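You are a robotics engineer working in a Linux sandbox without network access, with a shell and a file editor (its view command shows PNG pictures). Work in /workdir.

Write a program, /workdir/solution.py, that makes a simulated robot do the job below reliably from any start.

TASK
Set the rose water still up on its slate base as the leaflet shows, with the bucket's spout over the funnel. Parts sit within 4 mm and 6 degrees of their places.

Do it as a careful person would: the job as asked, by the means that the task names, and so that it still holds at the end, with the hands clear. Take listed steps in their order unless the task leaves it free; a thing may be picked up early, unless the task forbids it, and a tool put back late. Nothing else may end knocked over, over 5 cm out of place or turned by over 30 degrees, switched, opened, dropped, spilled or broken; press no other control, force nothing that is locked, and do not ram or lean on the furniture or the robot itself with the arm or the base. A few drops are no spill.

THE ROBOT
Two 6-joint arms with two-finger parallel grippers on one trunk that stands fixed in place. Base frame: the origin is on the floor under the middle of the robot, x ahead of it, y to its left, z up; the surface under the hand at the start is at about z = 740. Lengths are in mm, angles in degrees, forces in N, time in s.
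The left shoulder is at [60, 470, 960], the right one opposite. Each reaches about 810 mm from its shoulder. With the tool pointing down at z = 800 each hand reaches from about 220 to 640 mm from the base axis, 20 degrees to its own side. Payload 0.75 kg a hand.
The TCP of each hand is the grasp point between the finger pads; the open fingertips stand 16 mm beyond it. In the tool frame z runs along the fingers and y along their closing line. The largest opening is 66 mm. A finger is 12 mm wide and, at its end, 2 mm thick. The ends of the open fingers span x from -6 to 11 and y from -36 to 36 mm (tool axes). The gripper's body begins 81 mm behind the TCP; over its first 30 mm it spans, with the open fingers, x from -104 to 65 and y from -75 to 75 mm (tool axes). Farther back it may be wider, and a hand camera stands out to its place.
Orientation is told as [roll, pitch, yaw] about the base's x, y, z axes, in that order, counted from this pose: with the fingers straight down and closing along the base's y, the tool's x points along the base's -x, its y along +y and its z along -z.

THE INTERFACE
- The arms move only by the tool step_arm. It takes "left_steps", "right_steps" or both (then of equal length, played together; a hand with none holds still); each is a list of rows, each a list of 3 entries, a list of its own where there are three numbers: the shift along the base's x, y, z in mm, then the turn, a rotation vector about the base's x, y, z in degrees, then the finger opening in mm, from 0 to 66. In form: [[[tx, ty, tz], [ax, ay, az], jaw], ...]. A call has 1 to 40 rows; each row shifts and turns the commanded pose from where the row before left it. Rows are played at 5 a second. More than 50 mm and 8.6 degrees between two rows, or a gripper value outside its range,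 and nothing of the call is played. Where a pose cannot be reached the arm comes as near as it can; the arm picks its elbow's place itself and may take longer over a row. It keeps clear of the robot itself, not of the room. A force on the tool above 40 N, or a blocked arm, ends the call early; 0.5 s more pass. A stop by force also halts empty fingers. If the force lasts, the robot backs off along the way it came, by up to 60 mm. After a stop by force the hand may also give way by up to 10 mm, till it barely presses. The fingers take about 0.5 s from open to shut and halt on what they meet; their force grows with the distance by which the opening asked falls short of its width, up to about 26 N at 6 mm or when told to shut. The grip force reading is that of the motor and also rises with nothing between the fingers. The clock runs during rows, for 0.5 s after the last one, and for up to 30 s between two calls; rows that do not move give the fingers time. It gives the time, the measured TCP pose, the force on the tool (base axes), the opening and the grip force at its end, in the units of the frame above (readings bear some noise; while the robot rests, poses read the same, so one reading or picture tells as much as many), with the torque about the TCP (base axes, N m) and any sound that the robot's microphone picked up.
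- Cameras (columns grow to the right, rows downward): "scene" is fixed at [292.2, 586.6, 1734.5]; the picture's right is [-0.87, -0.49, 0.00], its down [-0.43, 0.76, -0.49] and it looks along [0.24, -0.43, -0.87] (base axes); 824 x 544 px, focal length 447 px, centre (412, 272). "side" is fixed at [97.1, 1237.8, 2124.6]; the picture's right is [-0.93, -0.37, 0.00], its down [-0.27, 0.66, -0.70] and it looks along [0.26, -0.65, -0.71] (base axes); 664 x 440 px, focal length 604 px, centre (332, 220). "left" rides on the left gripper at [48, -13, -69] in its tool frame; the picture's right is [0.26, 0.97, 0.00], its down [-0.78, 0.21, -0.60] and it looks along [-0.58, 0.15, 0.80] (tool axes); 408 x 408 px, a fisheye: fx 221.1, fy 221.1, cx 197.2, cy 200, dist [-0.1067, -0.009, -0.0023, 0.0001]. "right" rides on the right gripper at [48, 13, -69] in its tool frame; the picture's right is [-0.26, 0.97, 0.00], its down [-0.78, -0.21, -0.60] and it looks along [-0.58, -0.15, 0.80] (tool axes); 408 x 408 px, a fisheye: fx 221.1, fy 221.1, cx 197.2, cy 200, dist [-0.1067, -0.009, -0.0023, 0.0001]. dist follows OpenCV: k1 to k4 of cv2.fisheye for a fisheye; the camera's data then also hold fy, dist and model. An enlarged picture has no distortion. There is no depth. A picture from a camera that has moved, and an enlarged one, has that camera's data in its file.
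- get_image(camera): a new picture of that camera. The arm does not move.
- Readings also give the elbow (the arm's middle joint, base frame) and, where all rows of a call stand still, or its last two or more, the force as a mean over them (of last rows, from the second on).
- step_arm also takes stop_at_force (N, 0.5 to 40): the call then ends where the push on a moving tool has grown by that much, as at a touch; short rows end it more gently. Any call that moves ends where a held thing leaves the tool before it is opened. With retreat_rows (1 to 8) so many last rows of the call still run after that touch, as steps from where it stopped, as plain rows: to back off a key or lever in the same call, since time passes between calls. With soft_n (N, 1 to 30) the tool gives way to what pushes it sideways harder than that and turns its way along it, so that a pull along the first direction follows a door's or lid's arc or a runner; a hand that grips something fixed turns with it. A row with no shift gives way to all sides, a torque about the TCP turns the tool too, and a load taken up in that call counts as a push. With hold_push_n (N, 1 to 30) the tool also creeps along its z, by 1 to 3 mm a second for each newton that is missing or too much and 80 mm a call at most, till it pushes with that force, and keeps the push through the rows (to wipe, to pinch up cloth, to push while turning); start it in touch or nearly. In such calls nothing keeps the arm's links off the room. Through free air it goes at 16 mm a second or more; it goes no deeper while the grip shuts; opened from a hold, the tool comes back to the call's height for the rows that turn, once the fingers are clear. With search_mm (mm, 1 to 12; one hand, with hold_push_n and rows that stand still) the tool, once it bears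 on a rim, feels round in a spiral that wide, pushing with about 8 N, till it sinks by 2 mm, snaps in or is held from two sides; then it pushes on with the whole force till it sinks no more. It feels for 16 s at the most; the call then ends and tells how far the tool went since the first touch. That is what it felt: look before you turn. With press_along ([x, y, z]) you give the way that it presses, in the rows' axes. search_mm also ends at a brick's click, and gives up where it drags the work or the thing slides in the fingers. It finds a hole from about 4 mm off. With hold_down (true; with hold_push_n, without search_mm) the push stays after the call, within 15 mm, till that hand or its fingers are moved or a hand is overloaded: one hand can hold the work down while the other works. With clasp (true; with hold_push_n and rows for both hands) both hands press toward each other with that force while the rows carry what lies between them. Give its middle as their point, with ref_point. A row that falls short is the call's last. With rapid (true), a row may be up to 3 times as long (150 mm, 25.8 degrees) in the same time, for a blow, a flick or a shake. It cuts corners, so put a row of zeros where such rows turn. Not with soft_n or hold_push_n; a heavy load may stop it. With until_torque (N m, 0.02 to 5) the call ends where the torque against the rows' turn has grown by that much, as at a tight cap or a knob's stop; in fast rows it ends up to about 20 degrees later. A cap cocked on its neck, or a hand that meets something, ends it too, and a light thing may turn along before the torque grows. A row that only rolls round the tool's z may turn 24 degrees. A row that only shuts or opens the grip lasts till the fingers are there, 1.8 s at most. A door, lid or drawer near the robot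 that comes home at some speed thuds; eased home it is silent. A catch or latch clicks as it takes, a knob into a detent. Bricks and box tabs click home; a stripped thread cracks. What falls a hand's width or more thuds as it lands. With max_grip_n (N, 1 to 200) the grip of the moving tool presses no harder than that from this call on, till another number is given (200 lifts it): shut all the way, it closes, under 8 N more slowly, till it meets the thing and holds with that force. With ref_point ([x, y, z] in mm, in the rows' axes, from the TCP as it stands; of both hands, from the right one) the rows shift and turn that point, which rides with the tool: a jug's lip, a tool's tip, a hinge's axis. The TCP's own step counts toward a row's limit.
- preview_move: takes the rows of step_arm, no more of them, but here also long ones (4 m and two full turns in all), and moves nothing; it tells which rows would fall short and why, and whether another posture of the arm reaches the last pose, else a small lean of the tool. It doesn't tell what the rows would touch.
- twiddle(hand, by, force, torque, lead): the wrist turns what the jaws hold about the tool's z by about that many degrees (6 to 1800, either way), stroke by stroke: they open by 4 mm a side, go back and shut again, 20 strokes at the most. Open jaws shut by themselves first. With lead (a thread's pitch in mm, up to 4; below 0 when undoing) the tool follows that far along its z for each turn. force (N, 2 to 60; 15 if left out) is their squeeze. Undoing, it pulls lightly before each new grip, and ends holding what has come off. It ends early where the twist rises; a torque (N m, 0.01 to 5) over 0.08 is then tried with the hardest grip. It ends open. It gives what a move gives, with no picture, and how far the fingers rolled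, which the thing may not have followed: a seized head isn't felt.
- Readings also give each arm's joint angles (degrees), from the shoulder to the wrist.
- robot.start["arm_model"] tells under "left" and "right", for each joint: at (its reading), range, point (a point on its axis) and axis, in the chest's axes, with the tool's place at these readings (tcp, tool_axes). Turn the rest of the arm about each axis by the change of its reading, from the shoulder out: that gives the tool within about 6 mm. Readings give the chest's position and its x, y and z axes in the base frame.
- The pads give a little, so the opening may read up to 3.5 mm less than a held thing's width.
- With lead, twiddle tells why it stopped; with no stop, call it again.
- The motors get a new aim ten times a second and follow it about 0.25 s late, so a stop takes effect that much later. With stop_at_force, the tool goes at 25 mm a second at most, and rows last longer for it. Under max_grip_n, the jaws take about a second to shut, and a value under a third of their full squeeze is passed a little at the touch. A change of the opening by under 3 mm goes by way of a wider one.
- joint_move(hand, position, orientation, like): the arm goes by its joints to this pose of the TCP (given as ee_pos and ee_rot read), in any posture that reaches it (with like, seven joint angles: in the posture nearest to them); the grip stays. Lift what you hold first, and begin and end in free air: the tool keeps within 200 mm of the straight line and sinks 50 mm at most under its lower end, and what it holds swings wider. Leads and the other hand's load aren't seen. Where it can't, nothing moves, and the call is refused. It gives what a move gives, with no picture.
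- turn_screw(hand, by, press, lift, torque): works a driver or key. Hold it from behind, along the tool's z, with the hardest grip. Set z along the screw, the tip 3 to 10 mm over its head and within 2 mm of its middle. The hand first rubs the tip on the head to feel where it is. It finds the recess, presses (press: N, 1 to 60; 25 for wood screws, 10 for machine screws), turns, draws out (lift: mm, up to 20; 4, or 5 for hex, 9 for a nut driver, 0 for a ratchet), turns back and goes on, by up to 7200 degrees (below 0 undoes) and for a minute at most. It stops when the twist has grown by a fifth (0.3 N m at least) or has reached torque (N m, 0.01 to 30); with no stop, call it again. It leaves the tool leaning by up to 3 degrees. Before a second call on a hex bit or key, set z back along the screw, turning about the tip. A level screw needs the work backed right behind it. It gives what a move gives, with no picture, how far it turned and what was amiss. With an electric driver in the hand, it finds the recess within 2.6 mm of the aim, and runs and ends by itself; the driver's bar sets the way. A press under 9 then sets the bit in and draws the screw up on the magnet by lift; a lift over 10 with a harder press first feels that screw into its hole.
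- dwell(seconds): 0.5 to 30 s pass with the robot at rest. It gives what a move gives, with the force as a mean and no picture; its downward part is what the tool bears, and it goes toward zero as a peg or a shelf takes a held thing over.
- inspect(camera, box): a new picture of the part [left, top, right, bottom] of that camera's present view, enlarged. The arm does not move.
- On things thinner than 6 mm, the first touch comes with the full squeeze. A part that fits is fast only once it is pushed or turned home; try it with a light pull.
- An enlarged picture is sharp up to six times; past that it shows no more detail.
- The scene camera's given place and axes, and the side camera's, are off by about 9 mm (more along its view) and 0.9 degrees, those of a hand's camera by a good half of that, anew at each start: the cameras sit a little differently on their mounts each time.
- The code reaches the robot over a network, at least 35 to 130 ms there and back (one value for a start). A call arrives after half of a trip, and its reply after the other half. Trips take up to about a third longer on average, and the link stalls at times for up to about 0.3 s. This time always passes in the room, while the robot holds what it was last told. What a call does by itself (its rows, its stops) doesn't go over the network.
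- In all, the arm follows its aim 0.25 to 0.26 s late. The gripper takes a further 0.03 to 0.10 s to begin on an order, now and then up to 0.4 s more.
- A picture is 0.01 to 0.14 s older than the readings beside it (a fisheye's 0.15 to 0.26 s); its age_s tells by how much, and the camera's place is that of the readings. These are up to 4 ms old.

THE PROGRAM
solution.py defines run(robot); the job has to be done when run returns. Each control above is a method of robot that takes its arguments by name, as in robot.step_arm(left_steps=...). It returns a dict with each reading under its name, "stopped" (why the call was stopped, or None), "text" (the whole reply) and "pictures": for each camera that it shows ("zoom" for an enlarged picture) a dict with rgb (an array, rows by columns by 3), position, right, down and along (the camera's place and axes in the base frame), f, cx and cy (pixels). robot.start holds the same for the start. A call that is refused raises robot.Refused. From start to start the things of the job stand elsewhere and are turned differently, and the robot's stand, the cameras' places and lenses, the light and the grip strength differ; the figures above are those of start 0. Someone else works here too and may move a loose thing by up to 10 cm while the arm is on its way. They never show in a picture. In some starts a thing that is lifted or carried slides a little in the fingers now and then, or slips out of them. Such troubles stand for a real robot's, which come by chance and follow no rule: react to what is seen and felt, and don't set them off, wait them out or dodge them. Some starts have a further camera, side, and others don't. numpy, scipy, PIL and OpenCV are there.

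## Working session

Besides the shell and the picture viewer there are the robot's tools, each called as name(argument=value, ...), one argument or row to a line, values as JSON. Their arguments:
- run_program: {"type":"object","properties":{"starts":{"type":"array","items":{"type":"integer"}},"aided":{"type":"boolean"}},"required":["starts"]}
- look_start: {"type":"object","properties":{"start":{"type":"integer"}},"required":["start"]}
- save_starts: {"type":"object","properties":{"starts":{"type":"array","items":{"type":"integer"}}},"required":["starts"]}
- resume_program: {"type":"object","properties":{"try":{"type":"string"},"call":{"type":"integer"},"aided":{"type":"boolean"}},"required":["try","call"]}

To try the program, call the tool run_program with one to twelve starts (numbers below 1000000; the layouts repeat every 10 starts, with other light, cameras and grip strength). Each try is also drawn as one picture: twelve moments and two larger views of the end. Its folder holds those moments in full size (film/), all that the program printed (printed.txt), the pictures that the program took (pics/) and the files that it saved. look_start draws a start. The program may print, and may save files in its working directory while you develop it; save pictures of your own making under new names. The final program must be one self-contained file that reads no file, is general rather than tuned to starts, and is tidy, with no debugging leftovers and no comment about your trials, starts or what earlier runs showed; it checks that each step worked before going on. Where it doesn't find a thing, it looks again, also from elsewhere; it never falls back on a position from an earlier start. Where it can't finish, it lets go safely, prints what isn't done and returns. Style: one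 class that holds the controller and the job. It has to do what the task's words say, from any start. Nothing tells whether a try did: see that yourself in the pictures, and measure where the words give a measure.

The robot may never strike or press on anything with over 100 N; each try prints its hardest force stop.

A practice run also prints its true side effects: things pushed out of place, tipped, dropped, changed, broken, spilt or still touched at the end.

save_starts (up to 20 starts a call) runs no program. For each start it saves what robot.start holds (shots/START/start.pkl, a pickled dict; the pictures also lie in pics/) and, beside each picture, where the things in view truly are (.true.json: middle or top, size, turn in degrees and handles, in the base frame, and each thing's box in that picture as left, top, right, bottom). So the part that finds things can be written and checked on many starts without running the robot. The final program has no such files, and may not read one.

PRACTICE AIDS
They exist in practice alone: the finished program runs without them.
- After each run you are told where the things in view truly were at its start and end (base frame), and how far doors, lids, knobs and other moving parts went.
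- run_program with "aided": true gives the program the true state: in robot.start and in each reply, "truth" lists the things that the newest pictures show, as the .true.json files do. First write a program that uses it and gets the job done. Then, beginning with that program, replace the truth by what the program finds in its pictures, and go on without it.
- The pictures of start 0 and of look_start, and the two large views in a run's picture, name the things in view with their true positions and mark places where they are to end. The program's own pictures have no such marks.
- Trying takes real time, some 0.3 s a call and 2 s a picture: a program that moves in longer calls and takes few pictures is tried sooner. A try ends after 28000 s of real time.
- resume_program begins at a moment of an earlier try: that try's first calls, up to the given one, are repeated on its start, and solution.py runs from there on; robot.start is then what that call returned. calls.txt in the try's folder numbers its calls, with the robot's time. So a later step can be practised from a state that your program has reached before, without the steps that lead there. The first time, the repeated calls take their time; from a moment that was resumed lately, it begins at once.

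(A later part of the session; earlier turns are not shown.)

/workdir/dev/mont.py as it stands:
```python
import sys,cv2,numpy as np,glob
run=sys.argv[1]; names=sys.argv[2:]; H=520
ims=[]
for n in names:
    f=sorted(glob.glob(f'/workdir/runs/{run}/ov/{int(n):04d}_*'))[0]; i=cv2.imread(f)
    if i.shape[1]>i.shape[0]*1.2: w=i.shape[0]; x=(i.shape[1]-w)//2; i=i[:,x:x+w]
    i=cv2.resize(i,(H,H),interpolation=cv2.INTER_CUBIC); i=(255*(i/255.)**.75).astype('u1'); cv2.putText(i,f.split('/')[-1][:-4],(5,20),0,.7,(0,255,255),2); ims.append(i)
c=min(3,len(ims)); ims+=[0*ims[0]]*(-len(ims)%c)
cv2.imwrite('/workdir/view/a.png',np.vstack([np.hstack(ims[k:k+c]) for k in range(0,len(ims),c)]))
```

View /workdir/runs/019_start94/film.png

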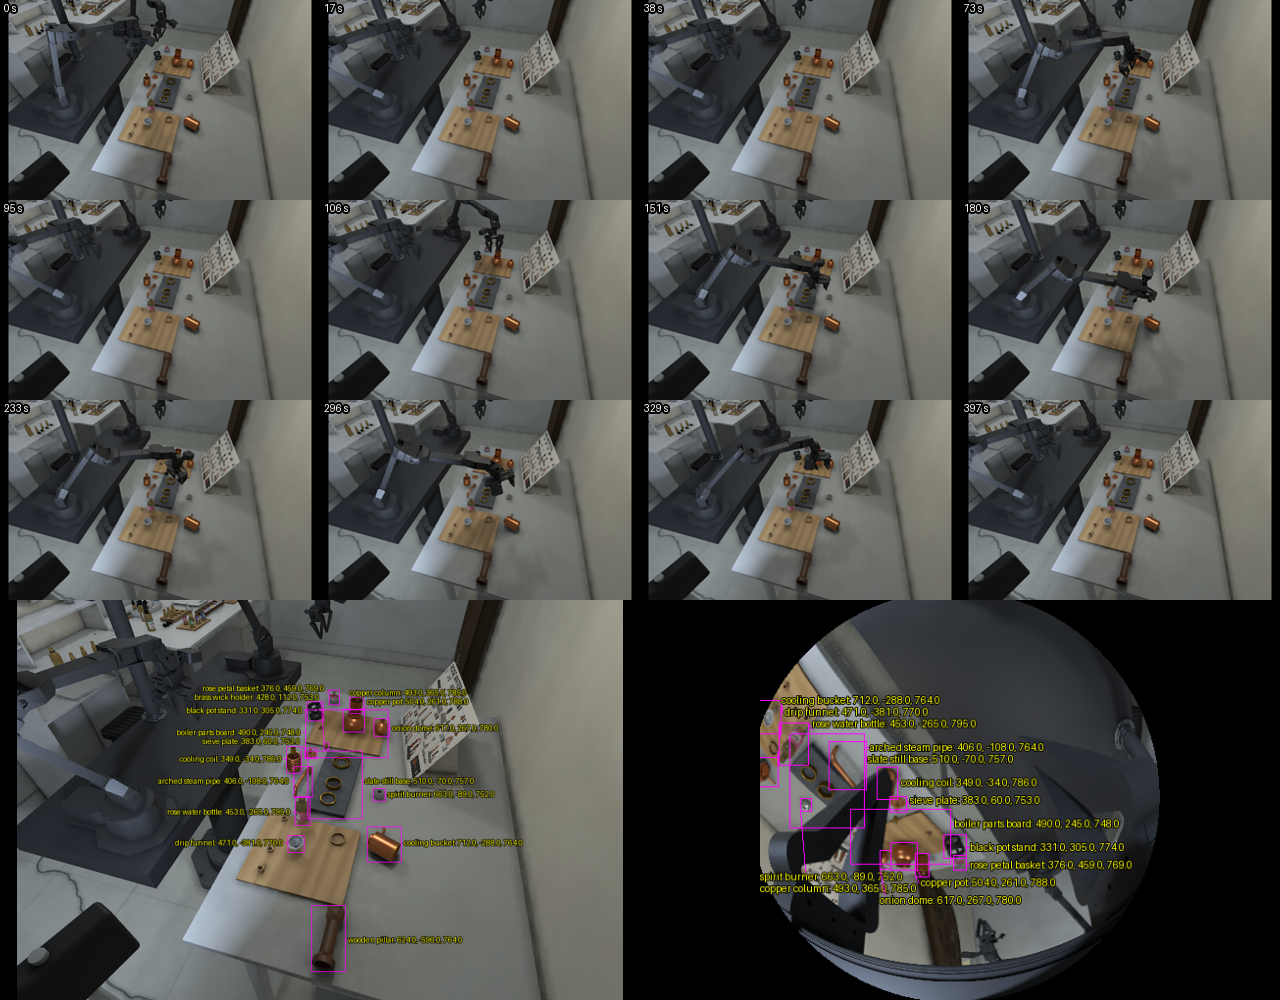

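```bash
cd /workdir; cat dev/t_r2.py | head -40; sed -n 1,15p runs/019_start94/log.txt | cut -c1-200; sed -n 66,100p runs/019_start94/log.txt | cut -c1-200
```

```text
from t_rand import *
for arg in sys.argv[1:]:
    seed,name=arg.split(':'); sc,pl=layout(int(seed)); t=next(x for x in sc.parts if x.name.startswith(name))
    def counts(): return [np.isfinite(pl.rate_grips(grips_for(t.kind,k),t,t.pose,LIFT)[0]).sum((1,2)).tolist() for k in(False,True)]
    c0=counts()
    for o in sc.parts[:sc.parts.index(t)]: o.put(sc.seat(o),spread(1,1))
    c1=counts(); P=apply(t.pose,t.kind.skin); why={}
    for o in sc.known([t]):
        if o.shape.distance(apply(inverse(o.pose),P)).min()<150:
            o.known=False; c=counts(); o.known=True
            if c!=c1: why[o.name]=c
    print(arg,t.centre,'at first',c0,'at its turn',c1,'without',why,'goal',[np.isfinite(pl.rate_goal(grips_for(t.kind,k),t,sc.seat(t),t.kind.depth+HOVER)).sum((1,2)).tolist() for k in(False,True)],flush=True)
   3/  2 #1 l rows 0 pos [376.3 182.2 992.8] F [ 2.6 -1.3  0.6] w 66.0  
   7/  2 #2 l rows 19 pos [ 318.3  470.1 1038.2] F [ 3.7 -1.   1. ] w 66.0  
   8/  2 #3 r rows 0 pos [ 323.4 -139.9 1017.2] F [-0.9 -0.1 -1.1] w 66.1  
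  12/  3 #4 r rows 19 pos [ 113.  -217.1 1038.8] F [1.7 1.3 0.9] w 66.1  
  41/  9 >> found cooler board L0 [ 477.5 -394.1  752.5] tilt 0 q0.66 -> True 0.66
  41/  9 >> found boiler board L0 [474.7 237.2 748.5] tilt 0 q0.63 -> True 0.63
  42/  9 >> found slate L0 [496.4 -77.9 757. ] tilt 0 q0.74 -> True 0.74
  42/  9 >> found leaflet L0 [ 351.1 -277.7  870.6] tilt 0 q0.69 -> True 0.69
  60/ 10   0006_scene  | slate + q0.77 s0.60 x1 d2.0 | cooler  + q0.63 s1.00 x1 d1.4 | leaflet + q0.84 s0.61 x6 d4.3
  62/ 11   0007_scene  | slate + q0.74 s1.00 x2 d2.8 | boiler  + q0.63 s1.00 x0 d0.1 | cooler  + q0.51 s0.13 x9 d0.2 | leaflet + q0.75 s0.69 x6 d1.7
  64/ 11   0008_scene  | boiler  + q0.52 s0.69 x0 d0.1
  66/ 12   0009_scene  | slate + q0.77 s0.54 x0 d0.2 | cooler  + q0.63 s1.00 x1 d0.4 | leaflet + q0.89 s0.53 x6 d1.0
  68/ 13   0010_scene  | slate + q0.76 s0.99 x1 d0.8 | boiler  + q0.65 s1.00 x0 d0.1 | cooler  + q0.55 s0.40 x3 d0.4 | leaflet + q0.64 s0.30 x7 d1.8
 110/ 24   0011_scene  | boiler  + q0.62 s0.69 x2 d0.5
 110/ 24   0012_scene  | pipe + q0.87 s1.00 x0 d0.2
 342/ 51   0047_left  fingers q0.89 cam [ 43.9 -12.5 -70.5]
 344/ 53 slate [-7.1 -3.5  0.1] tilt 0/0
 344/ 53 boiler board [483.1 242.5 748.5]
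 344/ 53 cooler board [-7.4 -4.1  0.5] tilt 0/0
 344/ 53 leaflet [ 360.9 -276.   870.6]
 344/ 53 burner [-6.3 -3.3  0. ] tilt 0/0
 344/ 53 wick holder [-7.5 -2.8  0.3] tilt 1/0
 344/ 53 stand [-8.3 -1.7  0.4] tilt 15/15
 344/ 53 pot [-7.1 -2.5  0. ] tilt 0/0
 344/ 53 sieve [-7.9 -2.6  0.7] tilt 0/0
 344/ 53 column [-7.3 -1.6  0.1] tilt 0/0
 344/ 53 basket [-6.7 -3.4  0.4] tilt 0/0
 344/ 53 dome [-6.6 -2.5 -0. ] tilt 0/0
 344/ 53 bottle [-7.8 -3.4  0.2] tilt 0/0
 344/ 53 funnel [-7.7 -4.1  0.6] tilt 0/0
 344/ 53 pillar [-6.3 -6.1  2.4] tilt 88/88
 344/ 53 bucket [-11.9  -7.2   5.5] tilt 90/90
 344/ 53 coil [-7.9 -2.7  0.6] tilt 0/0
 344/ 53 pipe [-7.2 -4.6  0.9] tilt 0/0
 344/ 53   0048_left  | slate + q0.66 s0.95 x2 d1.0 | boiler  + q0.45 s0.24 x6 d0.1 | cooler  + q0.66 s0.35 x9 d0.1 | leaflet ? q0.09 s0.08 | wick ho + q0.63 s0.95 x1 d0.2 | sieve + q0.70 s1.00 x6 d0.
 344/ 53 >> CHECKPOINT burner call 48
 352/ 54   0049_scene  | stand + q0.70 s0.97 x0 d0.0 | pot + q0.68 s0.94 x0 d0.0 | sieve + q0.74 s1.00 x0 d0.1 | column + q0.72 s0.67 x0 d0.1 | basket + q0.78 s1.00 x0 d0.1 | dome + q0.73 s1.00 x1 d0.
 383/ 74 planned burner NOTHING
 405/ 74 #51 l rows 28 pos [ 319.1  469.3 1036.1] F [ 2.8 -0.2  1.4] w 66.1  
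 413/ 74 #52 r rows 34 pos [ 603.3 -168.6  889.6] F [-7.8 -2.3 -0.5] w 65.8  
 416/ 75   0050_scene  | slate + q0.78 s0.98 x1 d0.0 | bottle + q0.61 s1.00 x1 d0.5 | funnel + q0.76 s0.98 x1 d0.1 | pillar + q0.73 s1.00 x0 d0.1 | bucket + q0.62 s1.00 x2 d0.1 | coil + q0.89 s0.70 x2
 416/ 75   0053_right  | burner + q0.63 s1.00 x1 d0.1
 416/ 75 >> TROUBLE no grip takes the burner to its place
 425/ 75 #54 r rows 34 pos [ 114.  -217.2 1038.1] F [1.1 2.6 1. ] w 65.8  
 432/ 76   0055_scene  | slate + q0.68 s0.98 x1 d0.1
 432/ 76   0056_side  | slate + q0.71 s0.55 x2 d1.2
 432/ 76 >> STILL 
 432/ 76 >> CHECKPOINT burner2 call 56
 440/ 78   0057_scene  | stand + q0.69 s0.98 x0 d0.0 | pot + q0.67 s0.93 x1 d0.0 | sieve + q0.77 s1.00 x0 d0.0 | column + q0.72 s0.68 x1 d0.1 | basket + q0.82 s1.00 x0 d0.1 | dome + q0.72 s1.00 x1 d0.
 452/ 87 planned burner NOTHING
```

```bash
cd /workdir; cat src/e_scene.py
```

```text
# ----------------------------------------------------------------------- scene

AREA = np.array([(260, -700), (880, 700)])
GOOD_FIT, GOOD_FIND, GOOD_HUE = .33, .5, .085


def on_table(places, margin):
    return np.all((places[:, :2] > AREA[0] + margin) & (places[:, :2] < AREA[1]), 1)


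def behind_balls(eye, covers, points):
    """Which points the balls that cover some arms hide from the eye."""
    centres, radii = np.concatenate([c[0] for c, _ in covers]) - eye, .9 * np.concatenate([r for _, r in covers])
    along = unit(points - eye) @ centres.T
    return np.any((np.sum(centres ** 2, 1) - along ** 2 < radii ** 2) & (along > 0)
                  & (along < norm(points - eye)[:, None]), 1)


class Scene:
    """All that is believed about cameras, arms and things, and how pictures change it."""

    def __init__(self, start):
        self.belief, self.lenses = Filter(), start["pictures"]
        self.arms = [Arm(self.belief, name, start) for name in ("left", "right")]
        self.fixed = [name for name in ("scene", "side") if name in self.lenses]
        self.cameras = {name: Node(self.belief, None, camera_pose(self.lenses[name]), spread((8, 8, 14), 1))
                        for name in self.fixed}
        self.cameras.update({arm.name: arm.camera for arm in self.arms})
        self.things = {kind.name: Thing(self.belief, kind) for kind in list_kinds()}
        self.parts = [thing for thing in self.things.values() if thing.kind.on]

    def known(self, but=()):
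        return [thing for thing in self.things.values() if thing.known and thing not in but]

    def other(self, arm):
        return self.arms[arm is self.arms[0]]

    def supports(self, thing):
        return [self.things[name] for name in thing.kind.on]

    def parts_after(self, thing):
        return self.parts[self.parts.index(thing) + 1:]

    @contextmanager
    def foreseen(self, thing, moves):
        """For a while, has the scene as it will be when a thing's turn comes, with some parts moved to other poses."""
        present = [(part.parent, part.local, part.known) for part in self.parts]
        for part in self.parts:
            if part in moves or thing in self.parts_after(part) and not part.seated:
                part.parent, part.local, part.known = None, moves.get(part, self.seat(part)), True
        yield
        for part, state in zip(self.parts, present):
            part.parent, part.local, part.known = state

    def ground(self, points):
        """The height of the table, board or slate under each point."""
        heights = np.full(len(points), TABLE)
        for thing in self.known(self.parts):
            slab, (x, y, _) = thing.shape.solids[0], apply(inverse(thing.pose), points).T
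            heights[slab.distance(x, y, np.ones_like(x)) < 0] = TABLE + slab.grid[..., 2].max()
        return heights

    def sockets(self, thing):
        """Where the feet of a thing belong."""
        return np.array([apply(self.things[name].pose, np.array(point)) for name, point in thing.kind.on.items()])

    def seat(self, thing):
        """Where a thing belongs: upright, and along the slate or from one of its sockets to the other."""
        sockets = self.sockets(thing)
        x, y, _ = sockets[1] - sockets[0] if len(sockets) > 1 else self.things["slate"].pose[:3, 0]
        return frame(turn(EZ * np.arctan2(y, x)), sockets.mean(0))

    @staticmethod
    def offset(thing, goal):
        """How far the feet of a thing are beside and above the goal, and by what angle it is turned from it."""
        kind, pose = thing.kind, thing.pose
        goal = max(goal @ kind.turns, key=lambda turned: turned[:3, 0] @ pose[:3, 0])
        miss = apply(pose, kind.feet) - apply(goal, kind.feet)
        angles = angle_between(pose[:3, :3].T, goal[:3, :3].T)
        return norm(miss[:, :2]).max(), miss[:, 2].max(), angles.max() if kind.keyed else angles[2]

    def is_home(self, thing):
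        """Whether a thing is believed to sit in its socket, with a margin to what the job allows."""
        aside, height, lean = self.offset(thing, self.seat(thing))
        return aside < 3 and -5 < height < 3.5 and lean < 4.5 * DEG

    def doubt(self, thing, node, point):
        """The standard error of a point of a thing as seen from another frame, in its worst direction."""
        rows = (thing.jacobian(point) - node.jacobian(point))[:3]
        return np.sqrt(np.linalg.eigvalsh(rows @ self.belief.covariance @ rows.T)[-1])

    def note_resting(self, thing):
        """Takes in that a loose thing touches the flat under it, and stands upright if it nearly does."""
        def touching():
            points = apply(thing.pose, thing.shape.point[::3])
            gaps = points[:, 2] - self.ground(points)
            return thing.jacobian(points[np.argmin(gaps)])[2:3], -gaps.min(keepdims=True), np.array([[.8 ** 2]])

        def standing():
            return thing.jacobian(thing.centre)[3:5], cross(thing.pose[:3, 2], EZ)[:2], np.eye(2) * (.8 * DEG) ** 2

        if thing.kind.broad_footed and norm(standing()[1]) < 6 * DEG and self.belief.surprise(*standing()) < 12:
            self.belief.update(standing)
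        if abs(touching()[1][0]) < 4.5:
            self.belief.update(touching)

    def note_pinched(self, thing, arm):
        """Takes in that the fingers have shut on a thing: they hold it midway, square to their closing line."""
        def measure():
            site, tool = thing.pose @ arm.grip.site, arm.tool.pose
            closing, rows = tool[:3, 1], thing.jacobian(site[:3, 3]) - arm.tool.jacobian(site[:3, 3])
            return (np.array([closing @ rows[:3], cross(site[:3, 2], closing) @ rows[3:]]),
                    -np.array([site[:3, 3] - tool[:3, 3], site[:3, 2]]) @ closing, np.diag([.5, 1.5 * DEG]) ** 2)
        axes = both(arm.tool.pose[:3, :3])
        thing.hand_to(arm.tool, axes @ spread((1.5, 5, 1.5), 5) @ axes.T)
        self.belief.update(measure)

    def note_seated(self, thing):
        """Takes in that a thing stands upright in its socket."""
        support = self.supports(thing)[0]

        def measure():
            socket, pose = self.sockets(thing)[0], thing.pose
            foot, own = apply(pose, thing.kind.feet), thing.jacobian(socket)
            return (np.vstack([(own - support.jacobian(socket))[:3], own[3:5]]),
                    np.r_[socket - foot[np.argmin(norm(foot - socket))], cross(pose[:3, 2], EZ)[:2]],
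                    spread((.8, .8, .5), .5)[:5, :5])
        thing.hand_to(support, spread(.01, .01))
        self.belief.update(measure)
        thing.seated = True

    def window(self, name, points, margin):
        """The part of a camera's picture that shows the points with a margin in mm, or None."""
        lens, points = self.lenses[name], apply(inverse(self.cameras[name].pose), points)
        size, middle = np.array(lens["rgb"].shape[1::-1]), np.array([lens["cx"], lens["cy"]])
        scale, widest = 1 / np.maximum(points[:, 2], 1), np.inf
        if lens.get("model") == "fisheye":
            angles = np.r_[angle_between(points, EZ).clip(0, 70 * DEG), 60 * DEG]
            radii = angles * np.polyval(np.r_[lens["dist"][::-1], 1], angles ** 2)
            scale, widest = radii[:-1] / (norm(points[:, :2]) + 1e-9), radii[-1] * lens["f"]
        pixels = lens["f"] * points[:, :2] * scale[:, None]
        keep = np.all((pixels > -middle) & (pixels < size - middle), 1)
        keep &= (norm(pixels) < .95 * widest) & (points[:, 2] > 20)
        if not keep.any():
            return None
        pixels, pad = pixels[keep], margin * lens["f"] / norm(points[keep])[:, None]
        low, high = (pixels - pad).min(0), (pixels + pad).max(0)
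        half = np.clip(high - low, size / 6, size) / 2
        corners = np.clip((low + high) / 2, half - middle, size - middle - half) + np.outer([-1, 1], half)
        farthest = np.abs(corners).max(0)
        farthest *= min(1, widest / norm(farthest))
        corners = np.clip(corners, -farthest, farthest) + middle
        return corners.round().astype(int).ravel().tolist() if np.all(corners[1] - corners[0] > 20) else None

    def in_sight(self, name, thing):
        """The points of a thing that nothing else hides from a camera."""
        camera, points = self.cameras[name], apply(thing.pose, thing.kind.skin)
        return points[~self.screen(camera.pose[:3, 3], [thing], self.carrier(camera))(points)]

    def carrier(self, camera):
        """The arm that a camera rides on, or None."""
        return next((arm for arm in self.arms if arm.camera is camera), None)

    def screen(self, eye, but=(), behind=None, arms=None):
        """A test for which points are hidden from an eye, which may ride `behind` the fingers of an arm."""
        bodies = [(thing.shape, inverse(thing.pose), -.3 if thing.parent is None else .3) for thing in self.known(but)]
        if behind:
            bodies.append((finger_shape(round(behind.opening)), inverse(behind.tool.pose), 1))
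        covers = [arm.balls(arm.joints[None], round(arm.opening)) for arm in arms or self.arms if arm is not behind]

        def hidden(points):
            rays, found = unit(points - eye), behind_balls(eye, covers, points)
            for shape, into, margin in bodies:
                middle = shape.centre - apply(into, eye)
                if np.any(norm(cross(rays @ into[:3, :3].T, middle)) < shape.radius):
                    found[~found] = shape.hides(apply(into, points[~found]), apply(into, eye), margin)
            return found
        return hidden

    def screen_of(self, picture, thing):
        """The same for a picture, with points in its camera's frame."""
        pose = picture.camera.pose
        hidden = self.screen(pose[:3, 3], [thing], self.carrier(picture.camera))
        return lambda points: hidden(apply(pose, points))

    def relative(self, node, shape, camera):
        """A node's pose in a camera's frame, and how the filter's errors move it there."""
        view, pivot = inverse(camera.pose), apply(node.pose, shape.centre)
        return view @ node.pose, both(view[:3, :3]) @ (node.jacobian(pivot) - camera.jacobian(pivot))

    def measurement(self, node, shape, camera, fit, floor):
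        """The fit as the filter takes it in; `floor` is what it cannot know, however clear the edges."""
        values, axes = np.linalg.eigh(fit.information + 1e-6 * np.eye(6))
        root = np.sqrt(values)[:, None] * axes.T

        def measure():
            pose, jacobian = self.relative(node, shape, camera)
            twist = twist_between(pose, fit.pose, apply(pose, shape.centre))
            miss = root @ twist + axes.T @ fit.pull / np.sqrt(values)
            return root @ jacobian, miss, np.eye(6) + root @ floor @ root.T
        return measure

    def take_in(self, thing, picture, fit):
        """Corrects the beliefs by a fit. One that they cannot explain is dropped, or if clear, the thing has moved."""
        kind, centre = thing.kind, apply(fit.pose, thing.shape.centre)
        rough = np.hypot(kind.rough, .6 * centre[2] / picture.f) * (1 + 10 * max(0, .58 - fit.quality))
        floor = spread(rough, max(1.5 * rough / kind.shape.radius / DEG, .08))
        floor[:3, :3] += np.outer(centre, centre) * (rough / kind.shape.radius) ** 2
        if not kind.fold:
            floor[3:, 3:] += 100 * np.outer(fit.pose[:3, 2], fit.pose[:3, 2])
        surprise = self.belief.surprise(*self.measurement(thing, thing.shape, picture.camera, fit, floor)())
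        if surprise > 25:
            if min(fit.quality + .1, fit.share) < (.7 if thing.seated or not kind.on else .55):
                return False
            thing.loosen(spread(6, 5) if kind.on else spread((10, 10, .1), (.02, .02, 3)))
        elif surprise > 9:
            floor *= (surprise / 9) ** 2
        self.belief.update(self.measurement(thing, thing.shape, picture.camera, fit, floor))
        if kind.on and thing.parent is None:
            self.note_resting(thing)
        return True

    def track(self, picture, thing, slack=2.0, bar=GOOD_FIT):
        """Looks for a thing about where it is believed: True if seen, False if not, None if that cannot be told."""
        guess, jacobian = self.relative(thing, thing.shape, picture.camera)
        radius = thing.shape.radius
        least, small = min(.14, 10 / radius), radius * picture.f < 18 * apply(guess, thing.shape.centre)[2]
        if small or picture.shows(apply(guess, thing.kind.skin)).mean() < least:
            return None
        leeway = 1.5 * jacobian @ self.belief.covariance @ jacobian.T + spread(slack, min(slack, 100 * slack / radius))
        fit = fit_near(picture, thing.shape, guess, leeway, self.screen_of(picture, thing))
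        if fit.share > least and fit.quality > bar + .25 * max(0, .6 - fit.share) and self.take_in(thing, picture, fit):
            if thing.kind.detail:
                self.check_turn(picture, thing, fit.pose)
            if thing.kind.flip is not None and thing.parent is None and picture.camera.parent and fit.share > .7:
                self.check_ends(picture, thing, fit)
            return True
        return False if fit.share > .6 else None

    def check_turn(self, picture, thing, pose):
        """Turns a thing about its axis if its detail is seen elsewhere than it is believed."""
        hidden, spins = self.screen_of(picture, thing), turns_about_z(np.arange(0, 360, 3))
        if detail_seen(picture, thing.kind, pose, hidden) > .1:
            thing.turn_seen = True
        else:
            scores = [detail_seen(picture, thing.kind, turned, hidden) for turned in pose @ spins]
            if max(scores) > .16:
                thing.put(thing.pose @ spins[np.argmax(scores)], spread(2, 3), picture.camera, thing.parent)

    def check_ends(self, picture, thing, fit):
        """Turns a thing end for end if it fits clearly better so."""
        other = fit_near(picture, thing.shape, fit.pose @ thing.kind.flip, spread(2, 2), self.screen_of(picture, thing))
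        if other.quality > max(fit.quality + .08, GOOD_FIND):
            thing.put(picture.camera.pose @ other.pose, spread(2, 2), picture.camera)

    def find_fingers(self, picture, arm):
        """Learns from the edges of its own fingers where a hand's camera sits."""
        shape = finger_shape(round(arm.opening))
        guess, jacobian = self.relative(arm.tool, shape, arm.camera)
        back = inverse(guess)
        fit = fit_near(picture, shape, guess, jacobian @ self.belief.covariance @ jacobian.T + spread(.3, .1),
                       lambda points: apply(back, points)[:, 2] < -22, 4)
        if fit.quality > GOOD_FIT:
            self.belief.update(self.measurement(arm.tool, shape, arm.camera, fit, spread(.5, .5)))
        return fit.quality > GOOD_FIT

    def explain(self, picture):
        """Takes the edges of all that is known out of the picture, so that searches see only the rest."""
        mask = np.zeros(picture.rgb.shape[:2], "u1")
        for thing in [thing for thing in self.known() if thing not in picture.explained]:
            pose = inverse(picture.camera.pose) @ thing.pose
            picture.explained.add(thing)
            if picture.shows(apply(pose, thing.kind.skin)).any():
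                fit = Fit(picture, thing.shape, pose, spread(3, 1), lambda points: points[:, 2] < 0, pose)
                pose = fit.pose if fit.quality > GOOD_FIT else pose
                for pixel in np.clip(Outline(picture, thing.shape, pose, None, 900).pixels, -99, 9999).astype(int):
                    cv2.circle(mask, pixel.tolist(), 2, 1, -1)
                for solid in thing.shape.solids:
                    if solid.grid[..., 2].max() > (0 if thing.kind.on else 50) and not isinstance(solid, Tube):
                        corners = np.clip(picture.pixels(apply(pose, solid.grid)), -9999, 9999)
                        cv2.fillConvexPoly(mask, cv2.convexHull(corners.reshape(-1, 2).astype("i4")), 1)
        if mask.any():
            picture.erase(mask > 0)

    def peaks(self, picture, kind, level):
        """The places in the picture's patch of table where the kind's edges are best met: (score, pose)."""
        (x, y), (deep, wide) = picture.patch
        step = 3 if kind.on else 9
        places = grid_of(np.arange(x - deep, x + deep, step), np.arange(y - wide, y + wide, step), TABLE)
        places, rests = places[on_table(places, 0 if kind.on else 60)], kind.rests(level)
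        places[:, 2] = self.ground(places) if kind.on else TABLE
        middles = apply(inverse(picture.camera.pose), places + EZ * apply(rests[0], kind.core.centre)[2])
        keep = picture.shows(middles)
        if kind.on and keep.any():
            keep[keep] = picture.busy(middles[keep], kind.core.radius)
        if keep.any():
            places = places[keep]
            scores, best = scan(picture, kind.core, rests, places)
            for _ in range(4):
                peak = np.argmax(scores)
                yield scores[peak], shift(places[peak]) @ rests[best[peak]]
                scores[norm(places - places[peak]) < .4 * kind.core.radius] = -1

    def candidates(self, pictures, thing, level):
        """Fits of a thing at rest anywhere in the pictures, with what each is worth."""
        kind, tried = thing.kind, 0
        peaks = [(*peak, picture) for picture in pictures for peak in self.peaks(picture, kind, level)]
        peaks.sort(key=lambda peak: -peak[0])
        thing.hints += [rest[:3, 3] for score, rest, _ in peaks[:1] if score > .3]
        for score, rest, picture in peaks:
            view, hidden, detail = inverse(picture.camera.pose), self.screen_of(picture, thing), 0
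            if score < max(.14, .65 * peaks[0][0]) or tried > 3:
                return
            if hidden(apply(view @ shift(3 * EZ) @ rest, kind.skin[::1 + len(kind.skin) // 100])).mean() > .65:
                continue
            leeway = spread((3, 3, 5), 8) if kind.on else spread((8, 8, .2), (.05, .05, 3))
            doubt = picture.camera.jacobian(rest[:3, 3])[2:5]
            leeway[2:5, 2:5] += doubt @ self.belief.covariance @ doubt.T
            axes = both(view[:3, :3])
            fit = fit_near(picture, kind.core, view @ rest, axes @ leeway @ axes.T, hidden, 1)
            tried += 1
            if fit.quality > GOOD_FIT and fit.share > .45 and fit.pose[:3, 2] @ (view @ rest)[:3, 2] > np.cos(32 * DEG):
                if kind.core is not kind.shape:
                    detail, spin = best_spin(picture, kind, fit.pose)
                    rest, fit.pose = rest @ spin, fit.pose @ spin
                miss = picture.colour_miss(kind.shape, fit.pose, hidden)
                if miss < GOOD_HUE + .3 * max(0, fit.quality - .55):
                    worth = (fit.quality - .2 - miss + 2 * detail) * np.sqrt(fit.share * min(kind.shape.radius, 50))
                    yield worth, thing, picture, rest, fit

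    def discover(self, pictures, things, level, bar):
        """Finds things in the pictures and gives each in turn; the clearest come first and keep others off."""
        things = [thing for thing in things if not thing.known and thing.kind.rests(level)]
        for picture in pictures if things else ():
            self.explain(picture)
        found = [one for thing in things for one in self.candidates(pictures, thing, level)]
        for _, thing, picture, rest, fit in sorted(found, key=lambda one: -one[0]):
            pose = picture.camera.pose @ fit.pose
            if thing.known or fit.quality < bar or self.clashes(thing, pose):
                continue
            fit = Fit(picture, thing.shape, fit.pose, spread(2, 2), self.screen_of(picture, thing), fit.pose)
            if fit.quality < .8 * bar or fit.share < .4:
                continue
            if thing.kind.on:
                points = apply(pose, thing.kind.skin)
                thing.put(shift(EZ * np.max(self.ground(points) - points[:, 2])) @ pose, spread((40, 40, 5), 15))
            else:
                thing.put(rest, spread((60, 60, .2), (.04, .04, 20)))
            thing.known = self.take_in(thing, picture, fit)
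            if thing.known:
                yield thing

    def clashes(self, thing, pose):
        """Whether the thing at this pose would stand in another one."""
        points = apply(pose, thing.kind.skin)
        for other in self.known([thing]):
            if thing.kind.on and other.kind.on:
                mine = np.mean(other.shape.distance(apply(inverse(other.pose), points)) < 3)
                theirs = np.mean(thing.shape.distance(apply(inverse(pose) @ other.pose, other.kind.skin)) < 3)
                if max(mine, theirs) > .3:
                    return True
            elif not thing.kind.on and not other.kind.on and norm(other.centre - apply(pose, thing.shape.centre)) < 160:
                return True
        return False
```

```bash
cd /workdir; ls runs/019_start94/ov | head -20; ls runs/019_start94/pics | head -8; python dev/mont.py 019_start94 5 6 7 9; cat src/b_things.py | sed -n 60,141p; grep -h "found leaflet" runs/01[5-9]*/log.txt | cut -c10-120
```

```text
0006_scene.jpg
0007_scene.jpg
0008_scene.jpg
0009_scene.jpg
0010_scene.jpg
0011_scene.jpg
0012_scene.jpg
0013_scene.jpg
0014_scene.jpg
0015_scene.jpg
0016_scene.jpg
0017_scene.jpg
0018_scene.jpg
0019_scene.jpg
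0020_scene.jpg
0021_scene.jpg
0022_scene.jpg
0023_scene.jpg
0024_scene.jpg
0025_scene.jpg
000_left.json
000_left.png
000_right.json
000_right.png
000_scene.json
000_scene.png
000_side.json
000_side.png
                rotation = about("ZX", [yaw, tilt])
                lowest = np.min(self.core.point @ rotation[2])
                if rotation[0] @ self.shape.front <= 0:
                    poses.append(frame(rotation, np.r_[-rotation[:2] @ self.core.centre, -lowest]))
        return poses


def list_kinds():
    """The furniture of the job, then the parts in the leaflet's order."""
    def board(name, holders):
        return Kind(name, [box((-125, 125), (-145, 145), (0, BOARD), BEECH)]
                    + [ring(a, b, BOARD, top, x, y) for a, b, top, x, y in holders], fold=1, core=1, step=3, rough=.8)

    posts = [box((24.5, 28.6), (-5, 5), (11, 45), None, frame(turn(EZ * k * 60 * DEG))) for k in range(6)]
    bend = np.linspace(0, np.pi / 2, 8)
    leg = [(60, 15)] + list(zip(41.6 + 18.4 * np.cos(bend), 21 + 18.4 * np.sin(bend)))
    tip = [(0, 0), (3.7, 0), (4.9, 1.8), (4.9, 15), (0, 15)]
    along_x, leaning = turn(EY * 90 * DEG), frame(turn(EX * 60 * DEG), (0, 0, 1.5))
    panels = (((-197, 198), (7.5, 268.5)), ((-197, 198), (94, 181.5)), ((-131, -65), (7.5, 268.5)),
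              ((1, 67), (94, 268.5)), ((105, 194), (26, 65)))
    return [
        Kind("slate", [box((-150, 150), (-65, 65), (0, 17.7), GREY), ring(29.65, 33.15, 18, 28, -92),
                       ring(19.7, 23.2, 18, 23, -92), ring(22.5, 26, 18, 34, 28, colour=BRASS),
                       ring(22.75, 26.25, 18, 28, 100)], fold=1),
        board("boiler board", [(6, 10.5, 17, 18, -109)]),
        board("cooler board", [(19, 23, 17, -75, 85), (6, 10.5, 17, -104, -89), (6, 10.5, 17, 16, -89),
                               (6, 10.5, 25, 90, -88)]),
        Kind("leaflet", [box((-206, 206), (3, 185), (0, 3)), box((-206, 206), (0, 300), (-3, 0), GREY, leaning)]
             + [box(xs, ys, (-1, .3), None, leaning) for xs, ys in panels],
             fold=1, step=4, rough=6, clarity=.8, front=leaning[:3, 2]),
        Kind("burner", [Lathe([(0, 0), (17.6, 0), (19, 2), (19, 20), (15, 24), (7.2, 24), (6.2, 22.3), (6.2, 10),
                               (0, 10)], GREY)],
             [upright(17, 38), upright(19.5, 38), upright(12, 38)], {"slate": (-92, 0, 18)}, 5),
        Kind("wick holder", [Lathe([(0, 0), (3.9, 0), (5.4, 2.5), (5.4, 11.2), (8, 11.2), (8, 21.5), (7.4, 22.3),
                                    (3.3, 22.3), (3.3, 25.3), (2.6, 27), (0, 27)], BRASS)],
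             [upright(17.5, 16), upright(21, 16)], {"burner": (0, 0, 12.8)}, 11.2, step=.8),
        Kind("stand", [Lathe([(24.5, 0), (27.5, 0), (29, 2), (29, 12), (24.5, 12)]),
                       Lathe([(23.1, 44), (29, 44), (29, 56), (24.5, 56), (23.1, 54)], GREY)] + posts,
             [upright(50, 58)], {"slate": (-92, 0, 18)}, 10, fold=6, two_ended=True, clarity=.8),
        Kind("pot", [Lathe([(0, 0), (21.2, 0), (22.5, 2), (22.5, 11.7), (32, 11.7), (40.8, 19.3), (44, 32.5),
                            (41.1, 46.8), (33.2, 56.8), (26, 62), (26, 78), (24.7, 78), (23.4, 75.4), (23.4, 62.3),
                            (20, 62.3), (20, 60), (0, 30)], COPPER)],
             [upright(71, 52), upright(75, 52)], {"stand": (0, 0, 44.3)}, 11.7),
        Kind("sieve", [Lathe([(0, 0), (21.9, 0), (22.8, 1.5), (22.8, 3), (3, 3), (3, 16), (6, 16), (6, 25.7),
                              (4.7, 27), (0, 27)], COPPER)],
             [upright(21.5, 12), upright(25, 12)], {"pot": (0, 0, 62)}, 16),
        Kind("column", [Lathe([(21.1, 0), (21.3, 0), (22.5, 2), (22.5, 11.8), (26, 11.8), (26.3, 14), (26.3, 69),
                               (26, 72), (24.7, 72), (23.4, 70), (23.4, 27.5), (21.1, 27.5)], COPPER)],
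             [upright(61, 52), upright(42, 52)], {"pot": (0, 0, 66.2)}, 11.8, two_ended=True),
        Kind("basket", [Lathe([(0, 0), (20.6, 0), (22.5, 2.6), (22.5, 28.2), (0, 28.2)], (.37, .315, .315)),
                        Lathe([(0, 28), (3, 28), (3, 47), (6, 47), (6, 56.8), (5.1, 58), (0, 58)])],
             [upright(52.5, 12), upright(56, 12), upright(18, 45)], {"column": (0, 0, 26.2)}, 45.8, clarity=.8),
        Kind("dome", [Lathe([(20, 0), (21.3, 0), (22.5, 1.8), (22.5, 11.9), (26, 11.9), (28.7, 19.2), (29, 27.3),
                             (25.2, 36.7), (18.4, 42.8), (9.5, 50), (9.5, 62), (7.5, 62), (5.6, 59.6), (5.6, 45),
                             (20, 30)], COPPER)],
             [upright(56.5, 19), upright(60, 19), upright(24, 58)], {"column": (0, 0, 60.1)}, 11.9),
        Kind("bottle", [Lathe([(0, 0), (18.7, 0), (22, 2.4), (22, 60.2), (19.2, 70.2), (8.8, 78.5), (8.8, 92),
                               (6.1, 92), (6.1, 70), (0, 70)]), ring(21, 22.25, 16, 56, 0, colour=PINK)],
             [upright(85.5, 17.6), upright(89.5, 17.6), upright(50, 44)], {"slate": (100, 0, 18)}, 10),
        Kind("funnel", [Lathe([(0, 0), (4, 0), (5.4, 3.3), (5.4, 16.3), (22, 34), (22, 43), (20.4, 43), (20.4, 34.5),
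                               (2.7, 17.2), (0, 17.2)], GREY)],
             [upright(38.5, 44)], {"bottle": (0, 0, 72)}, 20),
        Kind("pillar", [Lathe([(0, 0), (20.6, 0), (21.8, 1.8), (21.8, 22.6), (15.9, 33.9), (15.9, 112.4), (26, 124.2),
                               (26, 136), (19.7, 136), (18.3, 134.4), (18.3, 127), (0, 127)], WALNUT)],
             [upright(130, 52), upright(100, 31.8), upright(72, 31.8)], {"slate": (28, 0, 18)}, 16,
             two_ended=True),
        Kind("bucket", [Lathe([(0, 0), (16, 0), (17.5, 2), (17.5, 10.2), (29, 10.2), (29, 78), (29.6, 78.8),
                               (29.6, 82), (29, 83), (27.1, 83), (27.1, 12), (0, 12)], COPPER),
                        Tube([(34, 20.8), (61.8, 18.8), (68.9, 15.7), (71.5, 9.3)], 3.2),
                        Tube([(28, 21.2), (34, 20.8)], 4.3)],
             [upright(70, 58), upright(48, 58)], {"pillar": (0, 0, 125.3)}, 10.7, fold=1, core=1, keyed=True),
        Kind("coil", [Lathe([(0, 0), (23.6, 0), (25.5, 2.4), (25.5, 3.9), (24.8, 4), (24.8, 57), (21.2, 61),
                             (18.3, 56), (18.3, 5), (0, 5)], COPPER),
                      Lathe([(0, 66.4), (4, 66.4), (9.5, 75.8), (9.5, 93), (7.4, 93), (5.4, 90.2), (5.4, 82),
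                             (0, 82)], BRASS)],
             [upright(86, 19), upright(90.5, 19), upright(38, 49.6)], {"bucket": (0, 0, 14.2)}, 68.8,
             clarity=.85, vague=(52, 70)),
        Kind("pipe", [Tube([(-x, z) for x, z in leg] + leg[::-1], 5.9, COPPER),
                      Lathe(tip, x=-60), Lathe(tip, x=60)],
             [(frame(along_x, (0, 0, 39.4)), 12), (shift((-60, 0, 21)), 12), (shift((60, 0, 21)), 12)],
             {"dome": (0, 0, 51), "coil": (0, 0, 82.5)}, 11.5, ((-60, 0, 0), (60, 0, 0)), fold=2, keyed=True),
    ]
>> found leaflet L0 [838.4 494.6 870.7] tilt 0 q0.41 -> True 0.41
>> found leaflet L0 [791.4 287.9 870.7] tilt 0 q0.54 -> True 0.54
>> found leaflet L0 [835.5 244.6 870.7] tilt 0 q0.54 -> True 0.54
>> found leaflet L0 [336.3 -26.4 870.6] tilt 0 q0.66 -> True 0.66
>> found leaflet L0 [824.  448.2 870.7] tilt 0 q0.60 -> True 0.60
>> found leaflet L0 [783.5 280.4 870.7] tilt 0 q0.57 -> True 0.57
>> found leaflet L0 [803.4 250.8 870.7] tilt 0 q0.70 -> True 0.70
>> found leaflet L0 [755.1 276.6 870.7] tilt 0 q0.49 -> True 0.49
>> found leaflet L0 [815.9 218.2 870.7] tilt 0 q0.72 -> True 0.72
>> found leaflet L0 [812.4 202.5 870.7] tilt 0 q0.72 -> True 0.72
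>> found leaflet L0 [751.5 332.4 870.7] tilt 0 q0.64 -> True 0.64
>> found leaflet L0 [774.6 251.  870.7] tilt 0 q0.75 -> True 0.75
>> found leaflet L0 [803.7 255.9 870.7] tilt 0 q0.75 -> True 0.75
>> found leaflet L0 [836.2 248.2 870.7] tilt 0 q0.75 -> True 0.75
>> found leaflet L0 [761.8 250.6 870.7] tilt 0 q0.79 -> True 0.79
>> found leaflet L0 [809.7 201.9 870.7] tilt 0 q0.74 -> True 0.74
>> found leaflet L0 [801.4 213.4 870.7] tilt 0 q0.74 -> True 0.74
>> found leaflet L0 [755.4 159.1 870.7] tilt 0 q0.69 -> True 0.69
>> found leaflet L0 [722.  266.3 870.7] tilt 0 q0.78 -> True 0.78
>> found leaflet L0 [766.3 257.2 870.7] tilt 0 q0.72 -> True 0.72
>> found leaflet L0 [818.2 472.5 870.7] tilt 0 q0.68 -> True 0.68
>> found leaflet L0 [758.1 274.  870.7] tilt 0 q0.76 -> True 0.76
>> found leaflet L0 [809.5 278.3 870.7] tilt 0 q0.81 -> True 0.81
>> found leaflet L0 [811.4 236.2 870.7] tilt 0 q0.63 -> True 0.63
>> found leaflet L0 [775.6 301.1 870.7] tilt 0 q0.75 -> True 0.75
>> found leaflet L0 [794.  205.1 870.7] tilt 0 q0.74 -> True 0.74
>> found leaflet L0 [ 351.1 -277.7  870.6] tilt 0 q0.69 -> True 0.69
>> found leaflet L0 [763.6 176.5 870.7] tilt 0 q0.75 -> True 0.75
>> found leaflet L0 [735.6 299.2 870.7] tilt 0 q0.47 -> True 0.47
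>> found leaflet L0 [788.9 274.6 870.7] tilt 0 q0.71 -> True 0.71
>> found leaflet L0 [819.5 431.5 870.7] tilt 0 q0.74 -> True 0.74
>> found leaflet L0 [753.6 290.3 870.7] tilt 0 q0.76 -> True 0.76Traceback (most recent call last):
  File "/workdir/dev/mont.py", line 5, in <module>
    f=sorted(glob.glob(f'/workdir/runs/{run}/ov/{int(n):04d}_*'))[0]; i=cv2.imread(f)
      ~~~~~~~~~~~~~~~~~~~~~~~~~~~~~~~~~~~~~~~~~~~~~~~~~~~~~~~~~~~^^^
IndexError: list index out of range
```

View /workdir/view/a.png

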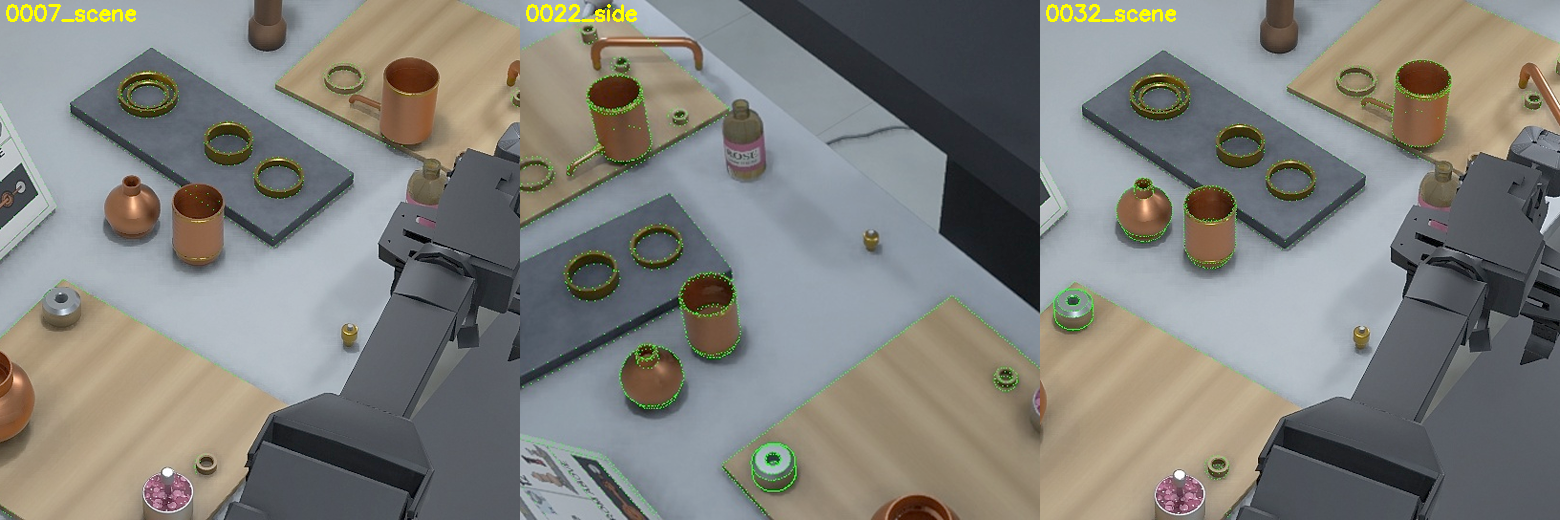

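```bash
cd /workdir; python dev/mont.py 019_start94 6 7 9; grep "found leaflet" runs/01[0-9]*/log.txt | awk '{print $1, $7,$8,$9,$10,$11,$12,$13,$14}' | grep -v ' \[[78]' | head; sed -n 1,60p src/b_things.py
```

```text
runs/015_start66/log.txt: L0 [336.3 -26.4 870.6] tilt 0 q0.66 ->
runs/019_start94/log.txt: L0 [ 351.1 -277.7 870.6] tilt 0 q0.69


# ---------------------------------------------------------------------- things
# A thing's own frame has its origin under the middle of its foot, z up. Colours are shares of red, green and blue.

TABLE, BOARD = 740.0, 9.0
COPPER, BRASS, GREY = (.52, .30, .18), (.48, .37, .15), (.325, .333, .342)
WALNUT, BEECH, PINK = (.435, .318, .247), (.405, .338, .257), (.43, .27, .32)
AZIMUTHS = 48
SPINS = turns_about_z(np.arange(AZIMUTHS) * 360 / AZIMUTHS)


def ring(inner, outer, low, high, x, y=0, colour=None):
    return Lathe([(inner, low), (outer, low), (outer, high), (inner, high)], colour, x, y)


def upright(height, width):
    """A place to pinch on the thing's own axis: its frame (z along the round piece) and width."""
    return shift((0, 0, height)), width


class Kind:
    """What is known of a thing before it is seen.

    `on` names what it stands in when it is in place, and the point of that where each of its `feet` lies
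    then; `depth` is how far it sinks in there. It looks the same after 1/`fold` of a turn about its axis
    (0: after any turn), and that turn matters to the hand and the job only if it is `keyed`. Its first
    `core` solids, if any, look the same after more turns than that; the others are its detail. It is
    `two_ended` if it looks much the same upside down. Its measures hold to within `rough`.
    """

    def __init__(self, name, solids, grips=(), on=None, depth=0, feet=((0, 0, 0),), fold=0, core=0,
                 keyed=False, two_ended=False, step=1.5, rough=.15, **looks):
        self.name, self.grips, self.on, self.depth, self.feet = name, grips, on, depth, np.array(feet, float)
        self.turns = SPINS[::AZIMUTHS // fold] if keyed else SPINS
        self.fold, self.keyed, self.rough, self.shape = fold, keyed, rough, Shape(solids, step, **looks)
        self.core = Shape(solids[:core], step) if core else self.shape
        self.detail = Shape(solids[core:], step) if core and keyed else None
        self.core_fold = fold if not core else 0 if isinstance(solids[0], Lathe) else 2
        self.flip = frame(turn(EX * np.pi), 2 * self.shape.centre) if two_ended else None
        self.slender = isinstance(solids[0], Tube)
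        self.skin = thin_out(self.shape.point, 9)
        self.broad_footed = isinstance(solids[0], Lathe) and solids[0].grid[1, 0, 0] > 10

    @lru_cache(64)
    def rests(self, level):
        """Poses on a flat: upright (level 0), lying as it can by itself (1), or propped up anyhow (2)."""
        if level and not self.on:
            return []
        tilts = [0] if level == 0 else np.array([22, 45, 68, 90, 115, 180]) * DEG
        if level == 1:
            angles = np.arange(10, 151) * DEG
            heights = np.max((self.core.centre - self.core.point)[:, 1:] @ [np.sin(angles), np.cos(angles)], 0)
            tilts = [angles[k] for k in range(12, len(angles) - 12) if heights[k] <= heights[k - 12:k + 13].min()]
        poses = []
        for tilt in tilts:
            span = 2 * np.pi / (1 if tilt % np.pi else self.core_fold or np.inf)
            step = np.clip(10 / self.core.radius, 6 * DEG, 20 * DEG)
            for yaw in np.linspace(0, span, max(1, round(span / step)), endpoint=False):
                rotation = about("ZX", [yaw, tilt])
```

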